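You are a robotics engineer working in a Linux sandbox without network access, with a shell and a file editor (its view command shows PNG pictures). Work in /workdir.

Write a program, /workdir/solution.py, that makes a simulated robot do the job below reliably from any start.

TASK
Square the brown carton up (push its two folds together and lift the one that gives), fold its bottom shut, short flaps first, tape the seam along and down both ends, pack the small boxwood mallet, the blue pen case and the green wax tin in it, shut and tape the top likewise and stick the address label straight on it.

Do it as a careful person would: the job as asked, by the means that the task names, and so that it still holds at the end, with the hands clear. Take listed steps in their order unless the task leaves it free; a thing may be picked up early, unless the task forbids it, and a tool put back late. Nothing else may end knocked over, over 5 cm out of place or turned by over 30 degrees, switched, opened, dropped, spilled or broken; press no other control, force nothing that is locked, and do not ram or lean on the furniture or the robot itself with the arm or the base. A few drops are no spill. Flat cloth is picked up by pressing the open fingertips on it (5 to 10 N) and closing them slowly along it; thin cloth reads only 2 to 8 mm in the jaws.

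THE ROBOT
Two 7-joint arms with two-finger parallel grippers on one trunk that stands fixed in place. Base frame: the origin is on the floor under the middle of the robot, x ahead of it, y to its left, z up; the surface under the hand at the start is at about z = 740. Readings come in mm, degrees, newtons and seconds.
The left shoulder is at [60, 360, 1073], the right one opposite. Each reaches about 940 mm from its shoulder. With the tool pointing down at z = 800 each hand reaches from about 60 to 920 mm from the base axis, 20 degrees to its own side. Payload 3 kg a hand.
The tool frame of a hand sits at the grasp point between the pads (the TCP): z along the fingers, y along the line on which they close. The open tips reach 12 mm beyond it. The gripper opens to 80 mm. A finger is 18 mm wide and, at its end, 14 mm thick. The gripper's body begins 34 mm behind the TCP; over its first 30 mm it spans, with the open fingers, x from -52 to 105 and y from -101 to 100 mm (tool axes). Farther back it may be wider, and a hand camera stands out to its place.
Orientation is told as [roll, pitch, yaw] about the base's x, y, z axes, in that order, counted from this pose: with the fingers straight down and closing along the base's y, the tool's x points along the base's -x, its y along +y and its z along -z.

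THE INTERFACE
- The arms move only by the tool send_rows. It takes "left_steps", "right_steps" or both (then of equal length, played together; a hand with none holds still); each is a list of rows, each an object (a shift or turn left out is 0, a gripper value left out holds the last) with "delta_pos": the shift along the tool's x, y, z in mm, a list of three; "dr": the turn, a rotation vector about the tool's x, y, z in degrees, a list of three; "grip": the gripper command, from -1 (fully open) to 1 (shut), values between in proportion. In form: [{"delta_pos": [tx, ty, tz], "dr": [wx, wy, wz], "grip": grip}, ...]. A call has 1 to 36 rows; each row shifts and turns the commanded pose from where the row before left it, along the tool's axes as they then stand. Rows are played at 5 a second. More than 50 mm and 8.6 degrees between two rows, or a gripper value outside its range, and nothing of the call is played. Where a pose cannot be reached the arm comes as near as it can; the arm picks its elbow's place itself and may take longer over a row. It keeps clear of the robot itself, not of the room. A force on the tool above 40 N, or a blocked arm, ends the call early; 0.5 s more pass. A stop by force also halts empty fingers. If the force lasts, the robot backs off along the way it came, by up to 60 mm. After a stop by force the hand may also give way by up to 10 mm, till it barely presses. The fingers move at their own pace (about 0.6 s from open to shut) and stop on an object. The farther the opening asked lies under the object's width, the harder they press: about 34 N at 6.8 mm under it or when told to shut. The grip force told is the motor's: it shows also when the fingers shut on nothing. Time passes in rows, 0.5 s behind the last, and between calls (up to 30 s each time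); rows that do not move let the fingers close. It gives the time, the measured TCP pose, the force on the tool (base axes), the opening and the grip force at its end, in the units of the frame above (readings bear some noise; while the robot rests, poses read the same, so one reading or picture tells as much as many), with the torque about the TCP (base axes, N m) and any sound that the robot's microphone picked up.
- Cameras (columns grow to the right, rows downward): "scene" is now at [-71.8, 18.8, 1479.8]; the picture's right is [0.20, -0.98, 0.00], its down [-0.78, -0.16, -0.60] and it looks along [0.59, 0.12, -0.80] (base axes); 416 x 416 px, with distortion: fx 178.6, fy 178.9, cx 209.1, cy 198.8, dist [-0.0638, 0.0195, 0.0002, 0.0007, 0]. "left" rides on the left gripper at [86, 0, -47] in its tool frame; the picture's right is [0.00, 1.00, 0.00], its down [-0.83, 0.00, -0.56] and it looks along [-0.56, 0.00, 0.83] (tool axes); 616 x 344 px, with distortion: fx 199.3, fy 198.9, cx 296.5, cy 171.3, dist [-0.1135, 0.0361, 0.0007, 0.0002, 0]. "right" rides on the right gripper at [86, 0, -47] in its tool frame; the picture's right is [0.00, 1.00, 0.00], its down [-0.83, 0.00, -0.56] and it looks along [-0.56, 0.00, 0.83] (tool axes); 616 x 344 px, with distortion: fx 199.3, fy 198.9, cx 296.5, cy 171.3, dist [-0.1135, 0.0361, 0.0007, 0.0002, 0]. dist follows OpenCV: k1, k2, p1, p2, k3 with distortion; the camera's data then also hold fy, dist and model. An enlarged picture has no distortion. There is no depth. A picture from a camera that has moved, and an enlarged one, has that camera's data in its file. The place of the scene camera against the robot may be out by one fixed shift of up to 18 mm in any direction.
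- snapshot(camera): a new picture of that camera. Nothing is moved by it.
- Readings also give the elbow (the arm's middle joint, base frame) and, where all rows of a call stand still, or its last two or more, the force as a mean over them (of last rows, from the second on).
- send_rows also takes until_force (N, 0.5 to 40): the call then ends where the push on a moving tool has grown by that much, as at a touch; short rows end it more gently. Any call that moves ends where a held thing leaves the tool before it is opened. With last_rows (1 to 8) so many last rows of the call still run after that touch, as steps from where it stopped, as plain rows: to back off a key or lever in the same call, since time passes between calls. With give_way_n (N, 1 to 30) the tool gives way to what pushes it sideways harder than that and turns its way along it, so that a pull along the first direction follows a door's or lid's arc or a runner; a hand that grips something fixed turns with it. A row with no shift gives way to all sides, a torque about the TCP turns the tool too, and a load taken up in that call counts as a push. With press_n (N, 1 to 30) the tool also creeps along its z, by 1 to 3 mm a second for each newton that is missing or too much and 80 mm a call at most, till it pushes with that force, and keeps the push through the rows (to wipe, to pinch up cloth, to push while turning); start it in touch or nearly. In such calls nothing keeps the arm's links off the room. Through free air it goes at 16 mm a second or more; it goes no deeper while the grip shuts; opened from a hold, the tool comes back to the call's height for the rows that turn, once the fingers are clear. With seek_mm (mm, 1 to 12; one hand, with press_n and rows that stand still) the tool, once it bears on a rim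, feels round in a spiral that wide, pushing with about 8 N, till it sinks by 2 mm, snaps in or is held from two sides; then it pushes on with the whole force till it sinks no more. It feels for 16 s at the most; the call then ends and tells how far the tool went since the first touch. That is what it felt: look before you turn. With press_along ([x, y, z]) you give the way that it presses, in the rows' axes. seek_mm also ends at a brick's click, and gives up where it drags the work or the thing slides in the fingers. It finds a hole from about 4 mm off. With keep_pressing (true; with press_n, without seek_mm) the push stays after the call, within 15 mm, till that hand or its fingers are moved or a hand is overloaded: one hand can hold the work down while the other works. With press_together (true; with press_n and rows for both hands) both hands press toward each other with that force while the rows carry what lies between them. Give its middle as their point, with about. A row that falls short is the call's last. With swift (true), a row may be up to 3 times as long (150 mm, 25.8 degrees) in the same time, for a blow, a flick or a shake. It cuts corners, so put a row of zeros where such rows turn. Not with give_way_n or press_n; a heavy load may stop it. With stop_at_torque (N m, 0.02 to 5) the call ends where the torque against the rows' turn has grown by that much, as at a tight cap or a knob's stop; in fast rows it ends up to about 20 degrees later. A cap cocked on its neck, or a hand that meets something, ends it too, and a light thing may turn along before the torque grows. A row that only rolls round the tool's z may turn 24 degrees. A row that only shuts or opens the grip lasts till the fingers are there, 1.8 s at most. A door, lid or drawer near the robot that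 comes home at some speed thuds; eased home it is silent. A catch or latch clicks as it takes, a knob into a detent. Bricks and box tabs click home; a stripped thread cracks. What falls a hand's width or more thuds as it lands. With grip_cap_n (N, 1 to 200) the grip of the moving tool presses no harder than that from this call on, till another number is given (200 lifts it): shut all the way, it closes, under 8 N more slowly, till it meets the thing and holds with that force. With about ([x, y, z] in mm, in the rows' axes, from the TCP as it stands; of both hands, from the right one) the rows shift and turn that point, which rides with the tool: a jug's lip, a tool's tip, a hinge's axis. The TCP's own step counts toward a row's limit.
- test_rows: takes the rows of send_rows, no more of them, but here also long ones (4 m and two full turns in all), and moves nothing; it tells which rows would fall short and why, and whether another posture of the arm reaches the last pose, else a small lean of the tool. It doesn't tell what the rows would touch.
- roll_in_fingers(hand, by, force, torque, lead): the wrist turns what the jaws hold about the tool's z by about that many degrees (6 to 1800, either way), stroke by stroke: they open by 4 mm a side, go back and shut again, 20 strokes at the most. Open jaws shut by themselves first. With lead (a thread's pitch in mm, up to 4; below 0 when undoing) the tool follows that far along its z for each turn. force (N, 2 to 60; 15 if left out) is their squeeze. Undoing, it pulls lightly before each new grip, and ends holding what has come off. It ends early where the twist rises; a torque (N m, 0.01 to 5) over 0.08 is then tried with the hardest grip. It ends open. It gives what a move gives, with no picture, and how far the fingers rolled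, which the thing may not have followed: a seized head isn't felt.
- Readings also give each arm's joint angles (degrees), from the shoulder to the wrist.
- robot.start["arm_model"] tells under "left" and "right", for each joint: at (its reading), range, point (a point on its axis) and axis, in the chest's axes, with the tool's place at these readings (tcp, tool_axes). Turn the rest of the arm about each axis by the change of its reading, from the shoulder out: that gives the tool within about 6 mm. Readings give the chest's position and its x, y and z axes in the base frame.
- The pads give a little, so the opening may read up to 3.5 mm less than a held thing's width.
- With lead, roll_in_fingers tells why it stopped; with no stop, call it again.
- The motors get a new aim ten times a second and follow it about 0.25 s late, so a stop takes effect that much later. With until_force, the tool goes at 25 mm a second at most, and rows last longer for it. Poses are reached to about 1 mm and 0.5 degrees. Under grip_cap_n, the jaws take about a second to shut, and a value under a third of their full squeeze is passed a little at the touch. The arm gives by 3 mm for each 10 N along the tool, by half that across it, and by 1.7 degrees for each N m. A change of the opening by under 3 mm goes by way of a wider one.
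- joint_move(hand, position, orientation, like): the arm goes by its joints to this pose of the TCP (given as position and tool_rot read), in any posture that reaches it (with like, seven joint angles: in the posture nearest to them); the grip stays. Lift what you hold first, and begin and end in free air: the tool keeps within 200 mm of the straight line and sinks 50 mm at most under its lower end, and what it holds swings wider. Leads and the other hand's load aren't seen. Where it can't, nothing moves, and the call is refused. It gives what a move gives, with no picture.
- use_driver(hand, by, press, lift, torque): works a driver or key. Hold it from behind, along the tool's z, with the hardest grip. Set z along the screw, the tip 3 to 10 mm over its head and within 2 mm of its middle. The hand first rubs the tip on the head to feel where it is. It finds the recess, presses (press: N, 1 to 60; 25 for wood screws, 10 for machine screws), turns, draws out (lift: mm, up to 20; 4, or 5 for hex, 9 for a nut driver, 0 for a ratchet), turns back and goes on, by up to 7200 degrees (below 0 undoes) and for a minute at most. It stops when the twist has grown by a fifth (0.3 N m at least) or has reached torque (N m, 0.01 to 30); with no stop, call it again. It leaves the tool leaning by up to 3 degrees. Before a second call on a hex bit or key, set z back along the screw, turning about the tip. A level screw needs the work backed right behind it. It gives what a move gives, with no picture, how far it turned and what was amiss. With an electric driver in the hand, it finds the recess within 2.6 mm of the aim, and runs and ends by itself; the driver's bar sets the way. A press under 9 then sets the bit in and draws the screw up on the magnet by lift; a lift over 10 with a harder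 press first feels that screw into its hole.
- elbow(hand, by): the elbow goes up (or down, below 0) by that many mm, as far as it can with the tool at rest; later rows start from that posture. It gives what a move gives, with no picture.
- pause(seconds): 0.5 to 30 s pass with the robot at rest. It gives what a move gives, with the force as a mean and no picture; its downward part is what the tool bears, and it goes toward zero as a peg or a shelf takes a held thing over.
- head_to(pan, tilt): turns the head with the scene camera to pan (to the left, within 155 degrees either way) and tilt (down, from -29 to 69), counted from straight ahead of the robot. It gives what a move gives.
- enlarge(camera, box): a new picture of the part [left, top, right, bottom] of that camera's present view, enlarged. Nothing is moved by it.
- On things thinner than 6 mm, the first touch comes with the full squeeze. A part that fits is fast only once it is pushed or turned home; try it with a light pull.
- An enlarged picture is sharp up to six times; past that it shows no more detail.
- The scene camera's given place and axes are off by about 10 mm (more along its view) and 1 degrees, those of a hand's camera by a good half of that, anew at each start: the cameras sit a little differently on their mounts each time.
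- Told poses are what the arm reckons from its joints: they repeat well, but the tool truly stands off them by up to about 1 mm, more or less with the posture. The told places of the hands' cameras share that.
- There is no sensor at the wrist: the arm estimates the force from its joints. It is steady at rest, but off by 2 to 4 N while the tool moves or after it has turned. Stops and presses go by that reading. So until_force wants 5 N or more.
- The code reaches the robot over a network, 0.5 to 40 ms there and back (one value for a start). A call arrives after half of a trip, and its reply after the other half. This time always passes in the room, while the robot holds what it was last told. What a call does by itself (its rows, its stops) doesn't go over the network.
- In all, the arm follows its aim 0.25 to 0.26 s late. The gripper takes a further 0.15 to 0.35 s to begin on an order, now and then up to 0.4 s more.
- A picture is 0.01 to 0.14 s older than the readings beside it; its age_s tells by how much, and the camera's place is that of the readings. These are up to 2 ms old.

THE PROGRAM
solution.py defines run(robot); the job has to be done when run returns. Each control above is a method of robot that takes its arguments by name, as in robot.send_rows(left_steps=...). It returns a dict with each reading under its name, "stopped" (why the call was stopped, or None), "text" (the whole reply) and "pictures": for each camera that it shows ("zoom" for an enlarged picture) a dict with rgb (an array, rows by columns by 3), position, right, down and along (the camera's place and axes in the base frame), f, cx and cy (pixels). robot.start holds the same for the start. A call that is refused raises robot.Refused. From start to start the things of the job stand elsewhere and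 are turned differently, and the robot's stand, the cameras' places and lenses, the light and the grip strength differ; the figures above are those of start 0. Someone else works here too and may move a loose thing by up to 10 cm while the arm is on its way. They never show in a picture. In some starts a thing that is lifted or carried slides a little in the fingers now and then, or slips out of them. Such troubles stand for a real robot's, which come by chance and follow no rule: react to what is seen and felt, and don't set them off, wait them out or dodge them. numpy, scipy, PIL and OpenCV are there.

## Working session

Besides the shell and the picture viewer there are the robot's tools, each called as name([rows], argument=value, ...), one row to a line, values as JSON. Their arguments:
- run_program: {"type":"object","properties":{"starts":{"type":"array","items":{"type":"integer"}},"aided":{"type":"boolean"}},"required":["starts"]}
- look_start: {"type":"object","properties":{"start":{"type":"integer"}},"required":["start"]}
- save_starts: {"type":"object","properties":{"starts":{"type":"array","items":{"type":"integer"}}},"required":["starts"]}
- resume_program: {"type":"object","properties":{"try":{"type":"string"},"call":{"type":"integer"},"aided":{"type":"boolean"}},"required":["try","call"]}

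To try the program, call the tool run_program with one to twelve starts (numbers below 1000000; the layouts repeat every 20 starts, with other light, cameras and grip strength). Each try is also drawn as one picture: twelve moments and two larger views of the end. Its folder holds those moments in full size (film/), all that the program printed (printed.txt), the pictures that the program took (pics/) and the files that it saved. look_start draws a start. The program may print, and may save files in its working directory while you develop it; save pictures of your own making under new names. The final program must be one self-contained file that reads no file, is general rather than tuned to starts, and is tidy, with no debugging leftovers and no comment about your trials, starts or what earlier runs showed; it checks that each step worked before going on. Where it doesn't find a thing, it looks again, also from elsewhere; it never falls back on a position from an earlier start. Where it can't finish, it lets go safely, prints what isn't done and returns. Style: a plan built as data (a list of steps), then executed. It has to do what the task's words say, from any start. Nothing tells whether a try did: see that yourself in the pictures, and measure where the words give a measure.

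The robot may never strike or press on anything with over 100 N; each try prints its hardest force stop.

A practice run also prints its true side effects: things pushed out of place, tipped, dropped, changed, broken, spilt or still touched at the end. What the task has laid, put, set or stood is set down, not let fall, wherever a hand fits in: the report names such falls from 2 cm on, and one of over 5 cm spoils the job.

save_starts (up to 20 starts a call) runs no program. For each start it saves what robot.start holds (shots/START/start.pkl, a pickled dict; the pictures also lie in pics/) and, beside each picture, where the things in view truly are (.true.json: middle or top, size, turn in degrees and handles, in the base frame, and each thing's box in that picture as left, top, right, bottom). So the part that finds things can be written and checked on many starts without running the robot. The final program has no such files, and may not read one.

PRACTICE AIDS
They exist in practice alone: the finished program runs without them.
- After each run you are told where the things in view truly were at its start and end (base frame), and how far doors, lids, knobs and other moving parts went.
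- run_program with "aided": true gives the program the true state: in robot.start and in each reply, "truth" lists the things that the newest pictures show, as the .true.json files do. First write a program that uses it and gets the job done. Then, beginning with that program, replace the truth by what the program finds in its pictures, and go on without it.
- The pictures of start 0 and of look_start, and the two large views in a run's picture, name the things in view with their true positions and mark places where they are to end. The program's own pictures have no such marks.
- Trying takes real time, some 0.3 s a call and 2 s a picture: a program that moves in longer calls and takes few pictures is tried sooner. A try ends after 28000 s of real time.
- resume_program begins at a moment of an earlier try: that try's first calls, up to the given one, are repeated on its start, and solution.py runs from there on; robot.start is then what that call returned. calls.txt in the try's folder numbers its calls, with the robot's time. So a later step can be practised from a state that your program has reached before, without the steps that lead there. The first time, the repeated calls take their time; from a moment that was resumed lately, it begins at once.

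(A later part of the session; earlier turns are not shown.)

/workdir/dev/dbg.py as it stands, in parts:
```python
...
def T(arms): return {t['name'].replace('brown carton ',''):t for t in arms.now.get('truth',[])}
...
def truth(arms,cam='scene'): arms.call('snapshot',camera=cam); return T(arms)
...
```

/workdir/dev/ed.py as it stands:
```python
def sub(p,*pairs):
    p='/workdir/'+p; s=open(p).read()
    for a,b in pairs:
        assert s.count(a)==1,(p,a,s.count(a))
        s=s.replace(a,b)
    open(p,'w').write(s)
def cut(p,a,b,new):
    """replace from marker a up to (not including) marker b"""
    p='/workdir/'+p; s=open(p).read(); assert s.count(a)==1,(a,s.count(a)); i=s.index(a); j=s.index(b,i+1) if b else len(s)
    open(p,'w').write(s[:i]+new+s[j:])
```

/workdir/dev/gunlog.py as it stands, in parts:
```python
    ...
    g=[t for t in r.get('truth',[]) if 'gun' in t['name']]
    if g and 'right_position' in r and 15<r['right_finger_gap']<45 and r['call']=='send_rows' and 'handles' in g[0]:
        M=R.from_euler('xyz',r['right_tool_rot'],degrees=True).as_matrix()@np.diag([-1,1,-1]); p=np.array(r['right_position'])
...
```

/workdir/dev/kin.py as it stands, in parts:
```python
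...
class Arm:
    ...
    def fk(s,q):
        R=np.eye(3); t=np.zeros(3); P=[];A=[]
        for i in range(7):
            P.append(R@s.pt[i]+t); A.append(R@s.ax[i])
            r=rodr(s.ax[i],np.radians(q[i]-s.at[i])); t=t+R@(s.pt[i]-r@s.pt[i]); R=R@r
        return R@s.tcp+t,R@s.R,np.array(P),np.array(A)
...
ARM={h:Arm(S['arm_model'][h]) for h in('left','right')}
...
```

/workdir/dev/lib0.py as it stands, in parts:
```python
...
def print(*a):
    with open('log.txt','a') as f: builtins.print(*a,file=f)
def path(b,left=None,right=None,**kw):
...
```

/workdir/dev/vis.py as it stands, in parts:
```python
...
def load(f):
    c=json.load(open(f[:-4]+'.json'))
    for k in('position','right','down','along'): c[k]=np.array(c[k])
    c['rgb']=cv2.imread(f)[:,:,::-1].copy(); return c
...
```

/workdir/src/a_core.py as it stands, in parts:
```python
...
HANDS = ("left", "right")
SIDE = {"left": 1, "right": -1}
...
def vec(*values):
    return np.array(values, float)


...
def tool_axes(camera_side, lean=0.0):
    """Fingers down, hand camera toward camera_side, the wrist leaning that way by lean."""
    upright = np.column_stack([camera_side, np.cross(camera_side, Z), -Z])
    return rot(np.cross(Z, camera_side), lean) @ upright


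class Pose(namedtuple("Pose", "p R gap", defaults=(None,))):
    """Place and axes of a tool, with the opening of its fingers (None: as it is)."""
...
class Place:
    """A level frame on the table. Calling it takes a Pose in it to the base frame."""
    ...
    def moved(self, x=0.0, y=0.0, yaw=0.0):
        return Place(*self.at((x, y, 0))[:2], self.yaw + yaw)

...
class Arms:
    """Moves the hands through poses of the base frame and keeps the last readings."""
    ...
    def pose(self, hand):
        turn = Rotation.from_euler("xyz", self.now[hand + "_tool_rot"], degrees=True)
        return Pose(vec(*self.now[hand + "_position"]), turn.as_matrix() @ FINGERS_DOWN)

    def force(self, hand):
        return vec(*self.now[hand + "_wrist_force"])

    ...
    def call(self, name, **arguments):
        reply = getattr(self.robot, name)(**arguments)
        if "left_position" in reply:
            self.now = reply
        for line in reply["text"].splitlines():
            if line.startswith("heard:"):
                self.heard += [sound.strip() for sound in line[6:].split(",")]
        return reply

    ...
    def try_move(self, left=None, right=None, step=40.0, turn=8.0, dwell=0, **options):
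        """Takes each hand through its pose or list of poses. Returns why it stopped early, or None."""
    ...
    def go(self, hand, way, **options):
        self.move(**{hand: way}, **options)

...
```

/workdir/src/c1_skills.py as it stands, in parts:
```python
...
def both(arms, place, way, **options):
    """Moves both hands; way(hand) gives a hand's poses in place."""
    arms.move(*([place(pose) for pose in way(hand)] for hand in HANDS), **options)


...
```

```bash
cd /workdir && cat > /tmp/t.py <<'E'
def run(robot):
    arms=Arms(robot); truth(arms)
    global log
    lg=log; log=lambda *a:None
    def at(hand,lean,t,off,up=0):
        out=SIDE[hand]*Y; R=tool_axes(out,lean)
        return Pose(out*(205+off)+(t+up)*Z-R@vec(-9,0,12),R,60)
    def flat():
        c=T(arms)['inside']; return Place(*c['top'][:2],c['yaw']+90).moved(45,-85)
    def th(): t=T(arms); return t['left wall']['now'] if 'left wall' in t else 180-t['back wall']['now']
    f=flat(); dz={}
    both(arms,f,lambda h:[at(h,0,8,8)],dwell=3)
    for h in HANDS:
        f0=arms.force(h)[2]; o=[]
        for t in np.arange(3,-5,-.7):
            arms.go(h,f(at(h,0,t,8)),dwell=2); F=arms.force(h)[2]-f0; o.append(f"{t:.1f}:{arms.pose(h).p[2]-752:.1f}/{F:.1f}")
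            if F>9: break
        lg(h,*o); arms.go(h,f(at(h,0,8,8)))
    for lL,lR,tL,tR in [(0,0,2,2),(0,0,3,3),(0,0,2,8),(0,0,2,10),(2,-2,2,3),(1,-1,2,3),(6,6,3,10),(6,0,3,3),(0,6,2,10),(6,6,4,9),(6,6,5,8),(6,6,2,11),(6,6,3,7),(6,-6,3,3),(6,6,5,11),(3,3,3,9),(3,3,2,8),(3,3,4,7)]:
        f=flat(); C={'left':(lL,tL),'right':(lR,tR)}
        def to(off,up=0,**k):
            return arms.try_move(*(f(at(h,*C[h],off,up*(h=='right'))) for h in HANDS),dwell=2,**k)
        to(5,step=5); f0=arms.force('left')[1]-arms.force('right')[1]
        S=lambda:(arms.force('left')[1]-arms.force('right')[1]-f0)/2
        to(-3,step=2); o=[f"S{S():.0f}"]
        tip=[round((arms.pose(h).p+arms.pose(h).R@vec(-9,0,12))[2]-740,1) for h in HANDS]
        to(-3,7,step=2)
        for off in np.arange(-3,-14,-1.5):
            if to(off,7): o.append('stop'); break
            o.append(f"{S():.0f}:{th():.1f}")
            if th()>3.2 or S()>29: break
        if th()>3.2:
            for up in(12,22): to(off,up,step=2); o.append(f"up{S():.0f}:{th():.1f}")
        lean=[round(np.degrees(np.arcsin(-SIDE[h]*arms.pose(h).R[1,2])),1) for h in HANDS]
        lg((lL,lR,tL,tR),'tip',*tip,'lean',*lean,*o)
        to(-3,7,step=3); to(-3,1,step=3); to(6,1,step=3)
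E
dev/mk /tmp/t.py
```

```text
(no output)
```

resume_program(try="057_start5", call=64, aided=true)

```text
start 5: the program ran to its end; ended at 417 s after 226 calls; force stops 0; side effects: none; picture: runs/058_start5/film.png
truly, at the start (base frame, mm): brown carton middle [561.0, -48.0, 742.0], turned -106.0 degrees; small boxwood mallet middle [375.0, 287.0, 765.0], turned 3.0 degrees; brown carton inside top [519.0, -35.0, 828.0], turned -106.0 degrees; blue pen case middle [613.0, 202.0, 752.0], turned 44.0 degrees; green wax tin middle [481.0, 262.0, 752.0], turned 55.0 degrees; address label middle [742.0, 199.0, 815.0], turned -77.0 degrees; brown carton front bottom flap middle [471.0, -21.0, 742.0], turned to 0.0 degrees (shut 90.0, open 0.0); brown carton left bottom flap middle [485.0, 11.0, 749.0], turned to 0.0 degrees (shut 90.0, open 0.0); brown carton back bottom flap middle [423.0, -184.0, 752.0], turned to 0.0 degrees (shut 90.0, open 0.0); label feeder middle [767.0, 204.0, 777.0], turned -77.0 degrees; brown carton left wall middle [571.0, -14.0, 749.0], turned to 2.0 degrees (shut 90.0, open 0.0); brown carton back wall middle [513.0, -211.0, 752.0], turned to 178.0 degrees (shut 90.0, open 0.0); brown carton left top flap middle [658.0, -39.0, 749.0], turned to 0.0 degrees (shut 90.0, open 0.0); brown carton front top flap middle [651.0, -74.0, 742.0], turned to 0.0 degrees (shut 90.0, open 0.0); brown carton back top flap middle [603.0, -237.0, 752.0], turned to 0.0 degrees (shut 90.0, open 0.0)
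truly, at the end (base frame, mm): brown carton middle [468.0, -23.0, 742.0], turned -90.0 degrees; small boxwood mallet middle [375.0, 287.0, 765.0], turned 3.0 degrees; brown carton inside top [423.0, -22.0, 828.0], turned -90.0 degrees; blue pen case middle [617.0, 286.0, 752.0], turned 13.0 degrees; green wax tin middle [481.0, 262.0, 752.0], turned 55.0 degrees; address label middle [742.0, 199.0, 815.0], turned -77.0 degrees; brown carton left wall middle [468.0, 13.0, 749.0], turned to 2.0 degrees (shut 90.0, open 0.0); brown carton right wall middle [468.0, -228.0, 745.0], turned to 2.0 degrees (shut 90.0, open 0.0); brown carton left top flap middle [558.0, 12.0, 749.0], turned to 0.1 degrees (shut 90.0, open 0.0); brown carton left bottom flap middle [378.0, 13.0, 749.0], turned to 0.0 degrees (shut 90.0, open 0.0); brown carton right top flap middle [558.0, -228.0, 745.0], turned to -0.0 degrees (shut 90.0, open 0.0); brown carton back wall middle [468.0, -192.0, 752.0], turned to 178.0 degrees (shut 90.0, open 0.0); brown carton right bottom flap middle [378.0, -227.0, 745.0], turned to 0.1 degrees (shut 90.0, open 0.0); blue tape gun middle [544.0, -445.0, 769.0], turned 21.0 degrees; brown carton front top flap middle [562.0, -23.0, 742.0], turned to 0.1 degrees (shut 90.0, open 0.0); brown carton back top flap middle [562.0, -193.0, 752.0], turned to 0.1 degrees (shut 90.0, open 0.0)
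truly, parts that move: brown carton front bottom flap turns from 90 (shut) to 0 (open) degrees: 0 at the start, 0 to 0.2 on the way, 0.2 at the end; brown carton left bottom flap turns from 90 (shut) to 0 (open) degrees: 0 at the start, 0 to 0 on the way, 0 at the end; brown carton back bottom flap turns from 90 (shut) to 0 (open) degrees: 0 at the start, 0 to 0 on the way, 0 at the end; brown carton left wall turns from 90 (shut) to 0 (open) degrees: 2 at the start, 2 to 9.8 on the way, 2 at the end; brown carton back wall turns from 90 (shut) to 0 (open) degrees: 178 at the start, 170.2 to 178 on the way, 178 at the end; brown carton left top flap turns from 90 (shut) to 0 (open) degrees: 0 at the start, 0 to 0.1 on the way, 0.1 at the end; brown carton front top flap turns from 90 (shut) to 0 (open) degrees: 0 at the start, 0 to 0.1 on the way, 0.1 at the end; brown carton back top flap turns from 90 (shut) to 0 (open) degrees: 0 at the start, 0 to 0.1 on the way, 0.1 at the end
```

```bash
cd /workdir && dev/out
```

```text
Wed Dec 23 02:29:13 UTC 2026
left 3:2.7/1.9 2.3:2.8/2 1.6:1.9/1.5 0.9:0.7/2.1 0.2:0.7/2.2 -0.5:0.5/4.8 -1.2:0.6/6.7 -1.9:0.5/6.3 -2.6:0.6/6.7 -3.3:0.6/9.9
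right 3:2.9/1.5 2.3:2.9/1.4 1.6:1.9/1.6 0.9:1/0.2 0.2:0.3/1.9 -0.5:0.3/1.9 -1.2:0.3/3.7 -1.9:0.3/6.2 -2.6:0.3/9.1
(0, 0, 2, 2) tip 2.4 1.8 lean -0.5 -0.1 S10 9:2 12:2 16:2 19:4.2 up18:6.3 up18:9.7
(0, 0, 3, 3) tip 3.5 3.5 lean -0.5 -0.2 S8 8:2 11:2 14:2 18:4.3 up19:6 up18:9.3
(0, 0, 2, 8) tip 2 8 lean -0.3 -0.3 S6 6:2 9:2 13:4.5 up12:6.3 up11:9.8
(0, 0, 2, 10) tip 2 10.8 lean -0.3 -0.3 S6 6:2 10:2 14:4.5 up12:6.1 up12:9.5
(2, -2, 2, 3) tip 1.8 4.3 lean 1.6 -2.2 S5 6:2 9:2 13:4.3 up13:5.8 up12:9.4
(1, -1, 2, 3) tip 1.3 4.8 lean 0.6 -1.2 S5 6:2 10:2 14:2 19:4.1 up19:5.7 up16:9.1
(6, 6, 3, 10) tip 2.7 11 lean 5.4 5.7 S7 6:2 11:2.9 14:4.1 up14:5.7 up12:9.2
(6, 0, 3, 3) tip 2.7 4.5 lean 5.4 -0.4 S6 7:2 12:2 15:2 18:4.2 up18:6.1 up17:9.5
(0, 6, 2, 10) tip 1.9 11.8 lean -0.3 5.8 S6 7:2 11:2.2 14:4.2 up15:5.8 up12:9.5
(6, 6, 4, 9) tip 4.2 10.9 lean 5.6 5.8 S6 7:2 10:2 14:4.3 up12:5.9 up12:9.4
(6, 6, 5, 8) tip 4.8 9.8 lean 5.6 5.8 S6 6:2 10:2.1 14:4.2 up13:6 up11:9.3
(6, 6, 2, 11) tip 2.6 12.9 lean 6 6 S7 6:2 2:2 2:2 1:2 1:2 1:2 1:2 2:2
(6, 6, 3, 7) tip 3.4 8.6 lean 5.7 5.8 S4 5:2 10:3.8 up8:5.6 up8:7.4
(6, -6, 3, 3) tip 2.6 4.5 lean 5.6 -6.2 S8 6:2 11:2 16:4.1 up15:5.8 up13:9.4
(6, 6, 5, 11) tip 4.7 12.7 lean 5.5 5.6 S8 6:2 10:2 14:2 19:4.6 up18:6.4 up17:9.8
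(3, 3, 3, 9) tip 2.8 10.6 lean 2.8 2.9 S8 8:2.3 12:4.2 up9:6.1 up8:9.5
(3, 3, 2, 8) tip 1.6 10 lean 2.8 2.8 S8 8:2.1 13:4.2 up11:5.8 up11:9.3
(3, 3, 4, 7) tip 4.3 8.6 lean 2.7 2.8 S7 8:2 12:2.1 15:4.4 up14:6.1 up12:9.5
290 416.5 s send_rows
```

```bash
cd /workdir
cat > dev/why <<'E'
#!/usr/bin/env python3
"""dev/why RUN START [n]: joints and messages of the last n motion calls"""
import sys,json,numpy as np
L=[(i+1,json.loads(l)) for i,l in enumerate(open(f'/workdir/runs/{sys.argv[1]}_start{sys.argv[2]}/replies.jsonl'))]
L=[x for x in L if x[1]['call'] not in('snapshot','enlarge') and x[0]<=(int(sys.argv[4]) if len(sys.argv)>4 else 1e9)]
I=lambda v:str(np.round(v).astype(int).tolist()).replace(' ','')
for i,r in L[-int(sys.argv[3]) if len(sys.argv)>3 else -1:]:
    print(i,r['call'][:5],*[f"{h[0]}{I(r[h+'_position'])}{I(r[h+'_tool_rot'])} q{I(r[h+'_joint angles'])} e{I(r[h+'_elbow'])}" for h in('left','right')],*[k[:5]+' '+str(v)[:160] for k,v in r.items() if 'reach' in k])
E
chmod +x dev/why; dev/why 057 0 2; dev/why 057 6 1; dev/why 057 3 2; dev/why 057 7 3; dev/why 057 8 3; dev/sum 057 'spots|shift'; python3 -c "
import json; print([[round(v) for v in t['table'][:2]] for t in json.load(open('dev/things.json'))])"; cat dev/links.py
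```

```text
278 send_ l[455,-18,960][0,-15,1] q[45,5,0,134,-21,33,63] e[137,283,1381] r[628,-15,959][0,-15,-180] q[26,35,4,84,5,75,-152] e[279,-246,1287]
279 send_ l[455,-19,1106][0,-15,1] q[44,-7,2,124,-14,53,55] e[90,326,1396] r[627,-16,1120][0,-15,-179] q[27,31,3,66,6,96,-151] e[266,-251,1302] left  row 4 (row 4: the arm would meet the other arm; short by 14.0 mm and 0.0 degrees)
109 send_ l[394,-29,1050][0,-15,7] q[-7,-15,58,134,0,47,58] e[28,286,1389] r[694,-2,1055][0,-14,-176] q[24,60,15,25,-7,108,-152] e[339,-215,1160] left  row 25 (row 25: the arm would meet the other arm; short by 3.0 mm and 0.0 degrees) right row 25 (row 25: the arm is stretched; short by 9.0 mm and 3.0 degrees)
34 send_ l[650,76,810][0,20,-100] q[15,44,18,94,-38,57,-46] e[322,265,1244] r[421,-349,1119][0,0,0] q[16,-36,-12,145,-8,71,9] e[-53,-412,1375]
35 send_ l[841,194,810][0,20,-100] q[16,80,2,28,-22,76,-77] e[372,268,1048] r[420,-350,1119][0,0,0] q[16,-36,-12,145,-8,71,9] e[-53,-412,1375] left  row 16 (row 16: the arm is stretched; short by 9.0 mm and 0.0 degrees)
61 joint l[483,140,857][0,0,-109] q[27,11,0,142,0,27,-82] e[184,295,1368] r[337,-281,856][0,0,71] q[56,-21,-54,174,-42,25,-28] e[78,-452,1386]
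62 joint l[483,140,856][0,0,-109] q[27,11,0,142,0,27,-82] e[184,295,1368] r[337,-280,856][0,0,71] q[56,-21,-54,174,-42,24,-27] e[78,-451,1386]
63 send_ l[483,140,794][0,0,-109] q[27,21,0,141,0,18,-82] e[228,274,1339] r[337,-279,810][0,0,71] q[93,-3,-85,174,-27,8,-36] e[143,-367,1389] right row 3 (row 3: joint 4 at its end (1 is at the shoulder); short by 16.0 mm and 0.0 degrees)
198 send_ l[443,417,1040][6,7,-166] q[3,-31,-13,155,-2,48,-174] e[-33,383,1385] r[419,-350,1120][0,0,0] q[-12,-37,12,145,8,71,-6] e[-57,-317,1375]
199 joint l[443,417,1040][6,7,-165] q[-11,-30,1,155,8,48,-181] e[-26,343,1388] r[420,-350,1120][0,0,0] q[-12,-37,12,145,8,71,-6] e[-57,-317,1375]
200 send_ l[448,434,1020][6,16,154] q[28,-37,-46,156,-16,44,-209] e[-37,480,1361] r[420,-350,1119][0,0,0] q[-12,-37,12,145,8,71,-6] e[-57,-317,1375]
0: spots (450,-70,20) (470,-150,0) (540,-20,0)
0: shift pen case drag (462,256,-88) (460,316,-88)
1: spots (550,-160,-10) (550,-160,0) (570,-10,0)
1: shift mallet carry (490,255,89) (491,295,89)
1: shift tin carry (612,174,0) (612,274,0)
1: shift pen case carry (698,212,85) (724,290,85)
2: spots (410,0,10) (450,-120,0) (510,30,8)
2: shift tin carry (430,313,-0) (410,313,-0)
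3: spots (450,-120,-20) (450,-120,0) (540,-30,0)
3: shift tin carry (653,94,0) (852,216,0)
4: spots (550,-100,0) (550,-110,0) (570,-10,0)
4: shift pen case drag (682,275,-80) (641,389,-65)
5: spots (470,-90,0) (490,-120,0) (550,-10,0)
5: shift pen case carry (616,201,43) (618,286,13)
6: spots (490,-130,-20) (490,-140,0) (550,-10,8)
6: shift tin carry (518,198,-0) (538,238,-0)
6: shift pen case carry (626,241,-80) (639,284,-80)
7: spots (410,-70,-20) (450,-100,0) (500,20,8)
7: shift tin carry (541,202,0) (500,262,0)
8: spots (400,30,-20) (400,-110,0) (470,60,0)
8: shift pen case drag (470,288,-85) (483,370,-70)
9: spots (550,-130,-10) (550,-130,0) (570,-10,0)
9: shift tin drag (608,169,-0) (588,269,-0)
9: shift pen case drag (652,304,-86) (624,402,-71)
[[219, 534], [420, 534], [219, 630], [270, 534], [420, 531], [321, 531], [318, 531], [270, 582], [219, 585], [420, 537], [420, 531], [219, 582], [318, 531], [219, 531], [420, 537], [219, 579], [321, 531], [219, 531], [270, 582], [318, 531]]
import sys,json; sys.path[:0]=['/workdir','/workdir/dev']
from kin import *
from solution import *
def bulge(h,q,s1=115,r=50):
    p,R,P,A=ARM[h].fk(np.array(q,float))
    a=A[5]; w=P[5]+a*((P[4]-P[5])@a)
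    u=unit(np.cross(a,A[4])); v=np.cross(a,u); sg=1
    return w,a,P[3],np.array([w+sg*a*s+r*(cos(t)*u+sin(t)*v) for s in np.arange(-50,s1+1,5) for t in range(0,360,8)])
def flap_edges(box,rim=104,ang=49):
    e=[(sx*122,y,rim+81) for sx in(-1,1) for y in range(-85,86,5)]+[(x,sy*(87+85*sin(ang)),rim+85*cos(ang)) for sy in(-1,1) for x in range(-120,121,5)]
    return box.at(e)
def bulge_clear(h,q,E):
    w,a,_,_=bulge(h,q); d=E-w; s=-d@a; rad=np.linalg.norm(d+np.outer(s,a),axis=1)
    return np.maximum(rad-51,np.maximum(s-130,-55-s)).min()
```

```bash
cd /workdir && dev/sum 057 'states|confirm|SLID|heard|tube' 0 8| cut -c1-150 | sed 's/confirm //' | awk '{printf "%s | ", $0} END {print ""}' | sed 's/ | [08]: / | /g'; dev/moves 057
```

```text
0: navy [-5.3,1.5,-5.5] 0.61 | card [-0.3,0.3,0.1] 0.55 | card [1.2,-3.6,-0.1] 0.82 | tube (470,-138,-0) 94 0.74 | taped card [4.7,0.8,-0.0] 0.48 | states 0.86 0.38 0.31 0.42 0.47 (0, 0) | taped card [-0.0,0.6,0.5] 0.63 | states 0.51 0.71 0.72 0.30 0.33 (-50, 66) | taped card [0.3,-4.5,-2.3] 0.43 | states 0.34 0.71 0.79 0.29 0.33 (-50, 66) | taped card [0.1,-0.1,0.1] 0.77 | states 0.39 0.31 0.36 0.79 0.83 (90, 90) WRONG | blue [-2.4,0.2,-0.8] 0.85 | taped card [0.7,0.5,0.2] 0.48 | 145 run_tape t313 lF[2,-1,15] r[629,-24,1129] F[2,1,-1] g22 heard: rip | 153 run_tape t324 lF[2,0,14] r[576,-23,1125] F[3,1,9] g22 heard: rip, rip | 159 run_tape t339 lF[0,-1,14] r[306,-18,1085] F[2,1,7] g22 heard: rip, rip, rip | 161 run_tape t343 lF[3,-2,13] r[294,-18,1066] F[-4,1,-1] g22 C[541,65,876]y179t90 heard: rip | 162 run_tape t346 lF[4,-2,13] r[294,-18,1026] F[-2,2,2] g22 heard: rip | 163 run_tape t348 lF[4,-1,13] r[307,-18,1035] F[-2,1,-2] g22 heard: snap | states 0.41 0.31 0.38 0.76 0.85 (90, 90) | states 0.39 0.30 0.39 0.76 0.85 (90, 90) | taped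 card [0.4,-0.3,0.1] 0.84 | states 0.80 0.46 0.32 0.54 0.58 (0, 0) | taped card [1.3,0.2,0.1] 0.50 | states 0.45 0.89 0.77 0.25 0.28 (-50, 0) | navy [0.6,-0.3,-0.4] 0.99 | taped card [0.7,-0.1,-0.1] 0.75 | states 0.46 0.88 0.77 0.24 0.27 (-50, 0) | green [-0.9,0.8,-0.9] 0.78 | taped card [0.5,-0.2,0.0] 0.84 | states 0.45 0.89 0.77 0.24 0.27 (-50, 0) | yellow [-0.6,-2.0,-0.5] 0.90 | taped card [0.3,0.2,0.0] 0.84 | states 0.46 0.89 0.77 0.24 0.27 (-50, 0) | taped card [0.6,0.1,-0.4] 0.37 | navy [-1.3,0.4,-0.0] 1.00 | card [-0.3,-0.1,0.1] 0.57 | card [0.4,0.4,0.1] 0.79 | tube (399,-99,-0) 94 0.86 | taped card [3.0,0.1,-0.0] 0.54 | states 0.88 0.41 0.32 0.49 0.53 (0, 0) | taped card [-0.3,-1.6,-1.0] 0.65 | states 0.41 0.73 0.63 0.26 0.26 (-50, 0) | taped card [-4.3,1.2,0.3] 0.38 | states 0.32 0.73 0.80 0.29 0.31 (-50, 66) | taped card [0.5,-0.1,0.0] 0.80 | states 0.39 0.29 0.34 0.83 0.86 (90, 90) WRONG | blue [0.1,-0.7,-0.7] 0.69 | taped card [0.2,0.1,-0.3] 0.43 | 143 run_tape t308 lF[-1,0,20] r[561,58,1130] F[2,0,-1] g22 heard: rip | 151 run_tape t319 lF[-2,0,18] r[508,59,1124] F[3,0,6] g22 heard: rip, rip | 157 run_tape t334 lF[-3,1,21] r[238,64,1084] F[1,0,5] g22 heard: rip, rip, rip | 159 run_tape t339 lF[-3,1,20] r[225,64,1066] F[-4,-1,-2] g22 C[475,149,876]y179t90 heard: rip | 160 run_tape t341 lF[-2,0,20] r[226,64,1025] F[-4,0,0] g22 heard: rip | 162 run_tape t345 lF[-2,0,20] r[250,64,1043] F[-3,-1,-1] g22 heard: snap | states 0.40 0.29 0.36 0.79 0.87 (90, 90) | states 0.42 0.29 0.36 0.79 0.87 (90, 90) | taped card [0.2,0.0,-0.0] 0.88 | states 0.76 0.47 0.31 0.49 0.52 (0, 0) | taped card [1.0,-1.0,-0.4] 0.46 | states 0.45 0.94 0.81 0.22 0.25 (-50, 0) | 
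0 43:case[-2,59,0]@24 60:carton[10,15,0]@28 73:carton[51,-75,-1]@132 87:carton[31,6,96]@218 181:carton[0,0,20]@31 182:carton[0,0,99]@37 183:carton[3,0,-70]@39 185:carton[0,1,-101]@54 186:carton[-1,-1,-22]@54 187:carton[-2,1,-9]@71 216:case[1,0,-14]@22 265:mallet[7,-2,-25]@40
1 80:carton[5,-70,0]@27 90:carton[2,14,28]@128 91:carton[-17,1,1]@127 92:carton[0,7,5]@127
2 59:carton[20,-11,0]@28
3
4 39:case[-39,112,0]@24 54:carton[-68,24,0]@25 64:carton[0,14,29]@127 65:carton[-7,-7,0]@127 66:carton[0,0,-18]@129
5 54:carton[-91,41,0]@28 66:carton[-1,14,29]@127
6 66:carton[-12,-17,1]@42 79:carton[-30,-4,0]@130 93:carton[34,4,94]@217
7 55:carton[61,-10,0]@25
8 38:case[11,57,0]@24 57:carton[-17,55,1]@41 69:carton[-31,-135,-1]@130 86:carton[32,6,96]@218 181:carton[0,1,18]@30 182:carton[1,0,100]@37 183:carton[5,-1,-71]@39 184:carton[-8,-2,0]@39 185:carton[1,1,-103]@54 186:carton[-1,0,-22]@54
9 39:tin[-18,100,0]@24 54:case[-24,96,0]@24 68:carton[9,-14,0]@25 79:carton[2,13,29]@128 80:carton[-17,1,0]@127 81:carton[-1,0,-28]@131
```

```bash
cd /workdir && cat dev/kin.py | head -62; python3 - <<'E'
import sys,json,glob; sys.path[:0]=['/workdir','/workdir/dev']
from kin import *
np.set_printoptions(precision=0,suppress=True,linewidth=200)
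print(np.array(S['arm_model']['left']['range']).T, np.array(S['arm_model']['right']['range']).T)
def pts(h,q):
    p,R,P,A=ARM[h].fk(np.array(q,float)); w=P[5]+A[5]*((P[4]-P[5])@A[5])
    f=np.array([w-A[4]*np.sign(A[4]@(w-P[3]))*s for s in range(0,400,20)])
    return f,np.array([p-R[:,2]*s for s in range(100,240,20)])
out=[]
for d in glob.glob('runs/05[57]_start*'):
    for i,l in enumerate(open(d+'/replies.jsonl')):
        r=json.loads(l)
        if r['call']=='send_rows':
            a,b=(pts(h,r[h+'_joint angles']) for h in('left','right'))
            D=[np.linalg.norm(x[:,None]-y,axis=-1).min() for x in a for y in b]
            out.append((min(D),np.array(D),d[5:],i+1,'MEET'*('other arm' in l)))
out.sort(key=lambda x:x[0])
for o in out[:12]+[o for o in out[12:] if o[4]]: print(*o[1:])
p,R,P,A=ARM['left'].fk(np.array([0,0,0,90,0,90,0.])); print(p,np.array(P),np.array(A))
E
```

```text
import numpy as np, pickle
from scipy.spatial.transform import Rotation as Rot
def rodr(a,t):
    K=np.array([[0,-a[2],a[1]],[a[2],0,-a[0]],[-a[1],a[0],0]]); return np.eye(3)+np.sin(t)*K+(1-np.cos(t))*K@K
def logR(R):
    v=np.array([R[2,1]-R[1,2],R[0,2]-R[2,0],R[1,0]-R[0,1]])/2; s=np.linalg.norm(v); c=(np.trace(R)-1)/2
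    return v*np.arctan2(s,c)/s if s>1e-9 else v
class Arm:
    def __init__(s,m,chest=(0,0,1073)):
        s.at=np.array(m['at']); s.rng=np.array(m['range']); s.pt=np.array(m['point'])+chest
        s.ax=np.array(m['axis']); s.ax/=np.linalg.norm(s.ax,axis=1)[:,None]
        s.tcp=np.array(m['tcp'])+chest; s.R=Rot.from_matrix(np.array(m['tool_axes']).T).as_matrix()
    def fk(s,q):
        R=np.eye(3); t=np.zeros(3); P=[];A=[]
        for i in range(7):
            P.append(R@s.pt[i]+t); A.append(R@s.ax[i])
            r=rodr(s.ax[i],np.radians(q[i]-s.at[i])); t=t+R@(s.pt[i]-r@s.pt[i]); R=R@r
        return R@s.tcp+t,R@s.R,np.array(P),np.array(A)
    def jac(s,q):
        p,R,P,A=s.fk(q); return p,R,np.vstack([np.cross(A,p-P).T/1000,A.T])
    def ik(s,q,p,R,it=30,bias=None):
        q=np.array(q,float)
        for i in range(it):
            p0,R0,J=s.jac(q); e=np.r_[(p-p0)/1000,logR(R@R0.T)]
            if np.abs(e).max()<1e-4: break
            free=np.ones(7)
            for k in range(3):
                Jf=J*free; d=np.degrees(Jf.T@np.linalg.solve(Jf@Jf.T+1e-5*np.eye(6),e))
                d*=min(1,8/max(np.abs(d).max(),1e-9))
                bad=((q+d<s.rng[:,0])|(q+d>s.rng[:,1]))&(free>0)
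                if not bad.any(): break
                free[bad]=0
            q=np.clip(q+d,s.rng[:,0],s.rng[:,1])
        return q,np.linalg.norm(e[:3])*1000+np.degrees(np.linalg.norm(e[3:]))
    def line(s,q,p,R,n=None):
        p0,R0,_,_=s.fk(q); w=logR(R@R0.T); n=n or int(max(np.linalg.norm(p-p0)/20,np.degrees(np.linalg.norm(w))/4))+1
        for i in range(1,n+1): q,e=s.ik(q,p0+(p-p0)*i/n,Rot.from_rotvec(w*i/n).as_matrix()@R0)
        return q,e
    def margin(s,q): return np.minimum(q-s.rng[:,0],s.rng[:,1]-q)
S=pickle.load(open('/workdir/shots/0/start.pkl','rb'))
ARM={h:Arm(S['arm_model'][h]) for h in('left','right')}
def ikfix(A,p,R,j3=0):
    sy=A.pt[0][1]
    az=-np.degrees(np.arctan2(p[1]-sy,p[0]-60)); q=np.array([az,0,j3,130,0,60,0.]); p0,R0,_,_=A.fk(q); w=logR(R@R0.T)
    for i in range(1,41):
        f=min(1,i/30); pt=p0+(p-p0)*f; Rt=Rot.from_rotvec(w*f).as_matrix()@R0
        pc,Rc,J=A.jac(q); J[:,2]=0; e=np.r_[(pt-pc)/1000,logR(Rt@Rc.T)]
        q+=np.degrees(J.T@np.linalg.solve(J@J.T+1e-5*np.eye(6),e))
    return q
def manifold(A,q,step=6,n=45):
    p,R,_,_=A.fk(q); out=[]
    for sg in(1,-1):
        c=q.copy(); prev=None; L=[]
        for i in range(n):
            _,_,J=A.jac(c); v=np.linalg.svd(J)[2][-1]
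            v=v*sg if prev is None else v*np.sign(v@prev)
            prev=v; c=c+v*step
            for k in range(2):
                pc,Rc,J=A.jac(c); c=c+np.degrees(np.linalg.pinv(J)@np.r_[(p-pc)/1000,logR(R@Rc.T)])
            L.append(c)
        out=L[::-1]+[q] if sg==1 else out+L
    return out
[[-164.  -99. -164.    6. -164.  -33. -209.]
 [ 164.   99.  164.  174.  164.  179.  119.]] [[-164.  -99. -164.    6. -164.  -33. -209.]
 [ 164.   99.  164.  174.  164.  179.  119.]]
[231. 318. 142. 224.] 057_start0 279 MEET
[248. 221. 216. 147.] 057_start8 114 
[246. 225. 208. 148.] 057_start0 118 
[249. 223. 216. 149.] 055_start8 98 
[230. 284. 158. 200.] 057_start0 276 
[244. 316. 160. 225.] 057_start0 278 
[243. 292. 161. 197.] 057_start0 107 
[252. 322. 164. 224.] 057_start0 109 
[258. 442. 171. 352.] 057_start6 109 MEET
[263. 280. 220. 173.] 057_start0 119 
[266. 276. 230. 174.] 057_start8 115 
[267. 278. 229. 174.] 055_start8 99 
[271. 293. 186. 205.] 055_start6 49 MEET
[ 614.  360. 1264.] [[  60.  360. 1073.]
 [  60.  360. 1073.]
 [  60.  360. 1389.]
 [ 143.  360. 1389.]
 [ 526.  360. 1471.]
 [ 526.  360. 1471.]
 [ 615.  360. 1364.]] [[ 0.  0. -1.]
 [-0.  1.  0.]
 [-0.  0. -1.]
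 [-0.  1.  0.]
 [-1. -0.  0.]
 [-0.  1.  0.]
 [ 0.  0.  1.]]
```

```bash
cd /workdir && cat >> dev/kin.py <<'E'
def spheres(h,q):
    p,R,P,A=ARM[h].fk(np.array(q,float)); w=P[5]; L=lambda a,b,r:[(*(a+(b-a)*t),r) for t in np.linspace(0,1,2+int(np.linalg.norm(b-a)/20))]
    return np.array(L(P[1],P[2],60)+L(P[3]+A[3]*70,P[3]-A[3]*70,60)+L(w+A[4]*384,w+A[4]*220,58)+L(w+A[4]*220-A[5]*30,w-A[5]*80,45)+L(w,w-A[5]*80,50)+L(w,P[6]-R[:,2]*107,50)
        +L(p-R[:,2]*110,p-R[:,2]*240,48)+L(p+R@[0,-75,-64],p+R@[0,75,-64],30)+L(p+R@[92,0,-66],p+R@[40,0,-90],25))
def arm_gap(ql,qr):
    a,b=spheres('left',ql),spheres('right',qr)
    return (np.linalg.norm(a[:,None,:3]-b[:,:3],axis=-1)-a[:,3:]-b[:,3]).min()
E
python3 - <<'E'
import sys,json,glob; sys.path[:0]=['/workdir','/workdir/dev']
from kin import *
out=[]
for d in glob.glob('runs/0[345]?_start*'):
    if not glob.glob(d+'/replies.jsonl'): continue
    for i,l in enumerate(open(d+'/replies.jsonl')):
        r=json.loads(l)
        if r.get('call')=='send_rows':
            out.append((round(arm_gap(r['left_joint angles'],r['right_joint angles'])),d[5:],i+1,'MEET'*('other arm' in l)))
out.sort(key=lambda x:x[0])
print(*out[:14],*[o for o in out[14:] if o[3]])
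E
```

```text
(-62, '034_start0', 32, '') (-56, '034_start0', 22, '') (-53, '033_start0', 33, '') (-45, '034_start0', 21, '') (-44, '034_start0', 24, '') (-32, '034_start0', 25, '') (-26, '033_start0', 28, '') (-18, '034_start0', 27, '') (-9, '034_start0', 28, '') (-6, '034_start0', 20, '') (-5, '033_start0', 10, '') (-1, '050_start0', 22, '') (-1, '034_start0', 30, '') (0, '050_start0', 21, '') (25, '057_start6', 109, 'MEET') (50, '054_start6', 49, 'MEET') (86, '055_start6', 49, 'MEET') (94, '057_start0', 279, 'MEET')
```

```bash
cd /workdir && sed -i 's/L(w+A\[4\]\*220-A\[5\]\*30,w-A\[5\]\*80,45)+L(w,w-A\[5\]\*80,50)/L(w+A[4]*220+SG[h]*A[5]*30,w+SG[h]*A[5]*80,45)+L(w,w+SG[h]*A[5]*80,50)/' dev/kin.py && echo "SG={'left':-1,'right':-1}" >> dev/kin.py && python3 - <<'E'
import sys,json,glob; sys.path[:0]=['/workdir','/workdir/dev']
from kin import *
np.set_printoptions(precision=1,suppress=True,linewidth=200)
D=[]
for d in glob.glob('runs/0[345]?_start*'):
    if not glob.glob(d+'/replies.jsonl'): continue
    for i,l in enumerate(open(d+'/replies.jsonl')):
        r=json.loads(l)
        if r.get('call')=='send_rows' and np.linalg.norm(np.subtract(r['left_position'],r['right_position']))<400: D.append((r['left_joint angles'],r['right_joint angles'],d[5:].replace('_start','/')+':%d'%(i+1),'other arm' in l))
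for a in(-1,1):
  for b in (-1,1):
    SG.update(left=a,right=b); o=sorted((round(arm_gap(x[0],x[1])),x[2],x[3]) for x in D)
    print(a,b,[x[:2] for x in o if not x[2]][:4],[x[:2] for x in o if x[2]])
p,R,P,A=ARM['right'].fk(np.array([0,0,0,90,0,90,0.])); print(P[4:],A[4:])
E
```

```text
-1 -1 [(-62, '034/0:32'), (-56, '034/0:22'), (-53, '033/0:33'), (-45, '034/0:21')] [(25, '057/6:109'), (50, '054/6:49'), (86, '055/6:49'), (94, '057/0:279')]
-1 1 [(-62, '034/0:32'), (-56, '034/0:22'), (-53, '033/0:33'), (-45, '034/0:21')] [(0, '054/6:49'), (6, '055/6:49'), (25, '057/6:109'), (75, '057/0:279')]
1 -1 [(-62, '034/0:32'), (-56, '034/0:22'), (-45, '034/0:21'), (-44, '034/0:24')] [(25, '057/6:109'), (50, '054/6:49'), (86, '055/6:49'), (111, '057/0:279')]
1 1 [(-62, '034/0:32'), (-56, '034/0:22'), (-45, '034/0:21'), (-44, '034/0:24')] [(0, '054/6:49'), (6, '055/6:49'), (25, '057/6:109'), (75, '057/0:279')]
[[ 526.6 -359.9 1471.5]
 [ 526.6 -359.9 1471.5]
 [ 614.5 -359.9 1364.5]] [[ 1.  0. -0.]
 [-0.  1.  0.]
 [-0.  0. -1.]]
```

```bash
cd /workdir && python3 - <<'E'
import sys; sys.path.insert(0,'dev')
from ed import *
sub('dev/kin.py',("    return np.array(L(P[1],P[2],60)","    A[4]*=np.sign(A[4]@(P[3]-w))\n    return np.array(L(P[1],P[2],60)"),("SG={'left':-1,'right':-1}","SG={'left':-1,'right':1}"))
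import json,glob
from kin import *
D=[]
for d in glob.glob('runs/0[345]?_start*'):
    if not glob.glob(d+'/replies.jsonl'): continue
    for i,l in enumerate(open(d+'/replies.jsonl')):
        r=json.loads(l)
        if r.get('call')=='send_rows' and np.linalg.norm(np.subtract(r['left_position'],r['right_position']))<400: D.append((r['left_joint angles'],r['right_joint angles'],d[5:].replace('_start','/')+':%d'%(i+1),'other arm' in l))
o=sorted((round(arm_gap(x[0],x[1])),x[2],x[3]) for x in D)
print([x[:2] for x in o if not x[2]][:14],[x[:2] for x in o if x[2]])
E
```

```text
[(-1, '050/0:22'), (0, '050/0:21'), (6, '055/9:76'), (12, '057/2:58'), (13, '057/2:57'), (14, '050/0:19'), (14, '050/0:20'), (17, '057/0:59'), (18, '055/9:74'), (18, '055/9:75'), (18, '057/0:58'), (19, '055/9:73'), (20, '055/9:68'), (20, '055/9:77')] [(0, '054/6:49'), (5, '057/0:279'), (6, '055/6:49'), (25, '057/6:109')]
```

```bash
cd /workdir && wc -l src/*.py dev/* 2>/dev/null | tail -50 && cat dev/dry.py
```

```text
    313 src/a_core.py
     65 src/b1_room.py
    320 src/b2_see.py
    234 src/c1_skills.py
    121 src/c2_square.py
    100 src/d_pack.py
     63 src/e_label.py
    110 src/f_room.py
    218 src/g_job.py
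      0 dev/bak_1
      0 dev/bak_2
     21 dev/bundle.py
    128 dev/dbg.py
     75 dev/dry.py
      0 dev/dry_stubs.py
     10 dev/ed.py
     35 dev/fake.py
      8 dev/gunlog.py
     71 dev/kin.py
      2 dev/last
     13 dev/layouts.py
    118 dev/lib0.py
     14 dev/links.py
      9 dev/mk
     16 dev/montage.py
     17 dev/moves
     76 dev/old_square.txt
      2 dev/out
     27 dev/plot.py
     32 dev/resume
     10 dev/sum
      0 dev/things.json
     37 dev/views.py
     34 dev/vis.py
      8 dev/why
   2307 total
"""Kinematic dry run of the whole plan on the layouts: dev/dry.py [layouts]; prints only tight spots."""
import sys,os,subprocess,inspect; sys.path[:0]=['/workdir','/workdir/dev']
subprocess.run('/workdir/dev/mk')
from kin import ARM,S,Rot,spheres,arm_gap
from plot import *
import solution as so
from multiprocessing import Pool
SKIP=('_send','try_move','move','go','shift','grip','both','wait','call','swing','turn_wrist','set_elbow','hover','note','send_rows','joint_move','grasp')
class Fake:
    class Refused(Exception): pass
    def __init__(s):
        s.q={h:np.array(S[h+'_joint angles'],float) for h in HANDS}; s.cmd={h:ARM[h].fk(s.q[h])[:2] for h in s.q}; s.t=0; s.bad={}; s.g=dict(left=80,right=80)
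        s.start={**s.reply(),'arm_model':S['arm_model']}
    def reply(s):
        r={'stopped':None,'text':'heard: snap','clock':s.t,'chest position':[0,0,1073],'chest axes':np.eye(3).tolist()}
        for h,q in s.q.items():
            p,R=s.cmd[h]
            r.update({h+'_position':p,h+'_tool_rot':Rot.from_matrix(R@FINGERS_DOWN).as_euler('xyz',degrees=True),h+'_wrist_force':[0,0,2*s.t],h+'_finger_gap':s.g[h],h+'_joint angles':q})
        return r
    def where(s):
        fn=[f for f in inspect.stack(0)[1:] if f.function not in SKIP]
        return f'{s.title}/{fn[0].function}+{fn[0].lineno-fn[0].frame.f_code.co_firstlineno}'
    def note(s,fn,hands,err={}):
        def low(k,v,lim):
            if v<lim and v<s.bad.get((fn.split('+')[0],k),(1e9,))[0]: s.bad[fn.split('+')[0],k]=v,fn.split('+')[1]
        low('gap',arm_gap(s.q['left'],s.q['right']),18); th=s.job.things
        for h in hands:
            q=s.q[h]; m=ARM[h].margin(q); p,R,P,A=ARM[h].fk(q)
            low(f'{h[0]}J{m.argmin()+1}',m.min(),3); low(h[0]+'miss',-err.get(h,0),-1); low(h[0]+'straight',q[3],33)
            if h=='left': low('elbow',393-P[3][1],4)
            B=spheres(h,q)[30:]
            for n in('table','leaflet'): low(h[0]+n,min(clearance(B[B[:,3]==r,:3],{n:th[n]})-r for r in set(B[:,3])-{60,25,30}),15)
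            H=hand_points(Pose(p,R,s.g[h]))
            for n in th:
                if n in('table','leaflet') or n=='feeder' and 'take_label' not in fn or n=='gun' and 'tape the' not in s.title or n in ITEMS and n not in s.title and 'room' not in s.title[:9]: low(h[0]+'H'+n,clearance(H,{n:th[n]}),5)
    def send_rows(s,**k):
        fn=s.where(); hs=[h for h in HANDS if h+'_steps' in k]; n=len(k[hs[0]+'_steps'])
        for i in range(n):
            err={}
            for h in hs:
                row=k[h+'_steps'][i]; p,R=s.cmd[h]; s.cmd[h]=p+R@row['delta_pos'],R@Rot.from_rotvec(row['dr'],degrees=True).as_matrix()
                s.q[h],err[h]=ARM[h].ik(s.q[h],*s.cmd[h],it=8); s.g[h]=40*(1-row['grip']) if 'grip' in row else s.g[h]
            if i%3==0 or i==n-1: s.note(fn,hs,err)
        s.t+=n/5+.5
        if VERBOSE and VERBOSE in fn: print(fn,*[f"{h[0]}{s.cmd[h][0].round()} {s.q[h].round()}" for h in hs],round(arm_gap(s.q['left'],s.q['right'])))
        return s.reply()
    def pause(s,seconds): s.t+=seconds; return s.reply()
    def joint_move(s,hand,position,orientation,like):
        R=Rot.from_euler('xyz',orientation,degrees=True).as_matrix()@FINGERS_DOWN; q0=s.q[hand]; fn=s.where()+'j'
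        q,e=ARM[hand].ik(like,np.array(position),R)
        if e>2: s.bad[fn.split('+')[0],'refused']=e,fn.split('+')[1]; raise s.Refused
        s.cmd[hand]=np.array(position),R; s.t+=2
        for t in np.linspace(.2,1,5): s.q[hand]=q0+(q-q0)*t; s.note(fn,[hand])
        if VERBOSE and VERBOSE in fn: print(fn,hand,q.round())
        return s.reply()
VERBOSE=os.environ.get('V'); np.set_printoptions(suppress=True,linewidth=200,formatter={'float':lambda x:'%.0f'%x})
Arms.check_hold=lambda *a:None
Job.sighting=lambda s,p,look,camera=0:Sighting(p,look,None)
Job.locate=lambda s,n,camera=0:s.sighting(s.things[n],None)
def fb(s,rim,*st): s.state=st[0]; return s.sighting(s.box,None)
Job.find_box=fb
Job.find_tube=lambda s:(s.sighting(s.spots.lying.moved(y=12),None),94)
exec(open('/workdir/dev/dry_stubs.py').read())
def one(i):
    r=Fake(); job=r.job=Job(r); job.things=dict(LAY[i]); r.title='start'; park(job.arms); o=[]
    for title,step,*a in PLAN[1:]:
        r.title=title
        try: step(job,*a)
        except Failed as e: o.append(f'FAIL {title} {e}'); break
    short=lambda fn:''.join(w[:3] for w in fn.split('/')[0].split()[:4] if w!='the')+'/'+fn.split('/')[1]
    last=None
    for (fn,k),(v,line) in r.bad.items(): o.append(('| '+short(fn)+' ')*(fn!=last)+f'{k}={v:.0f}@{line}'); last=fn
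    return ' '.join(map(str,[i,*job.spots[:3],'%.0fs'%r.t,*o]))
if __name__=='__main__':
    for l in Pool(2).imap(one,[int(a) for a in sys.argv[1:]] or range(20)): print(l,flush=True)
```

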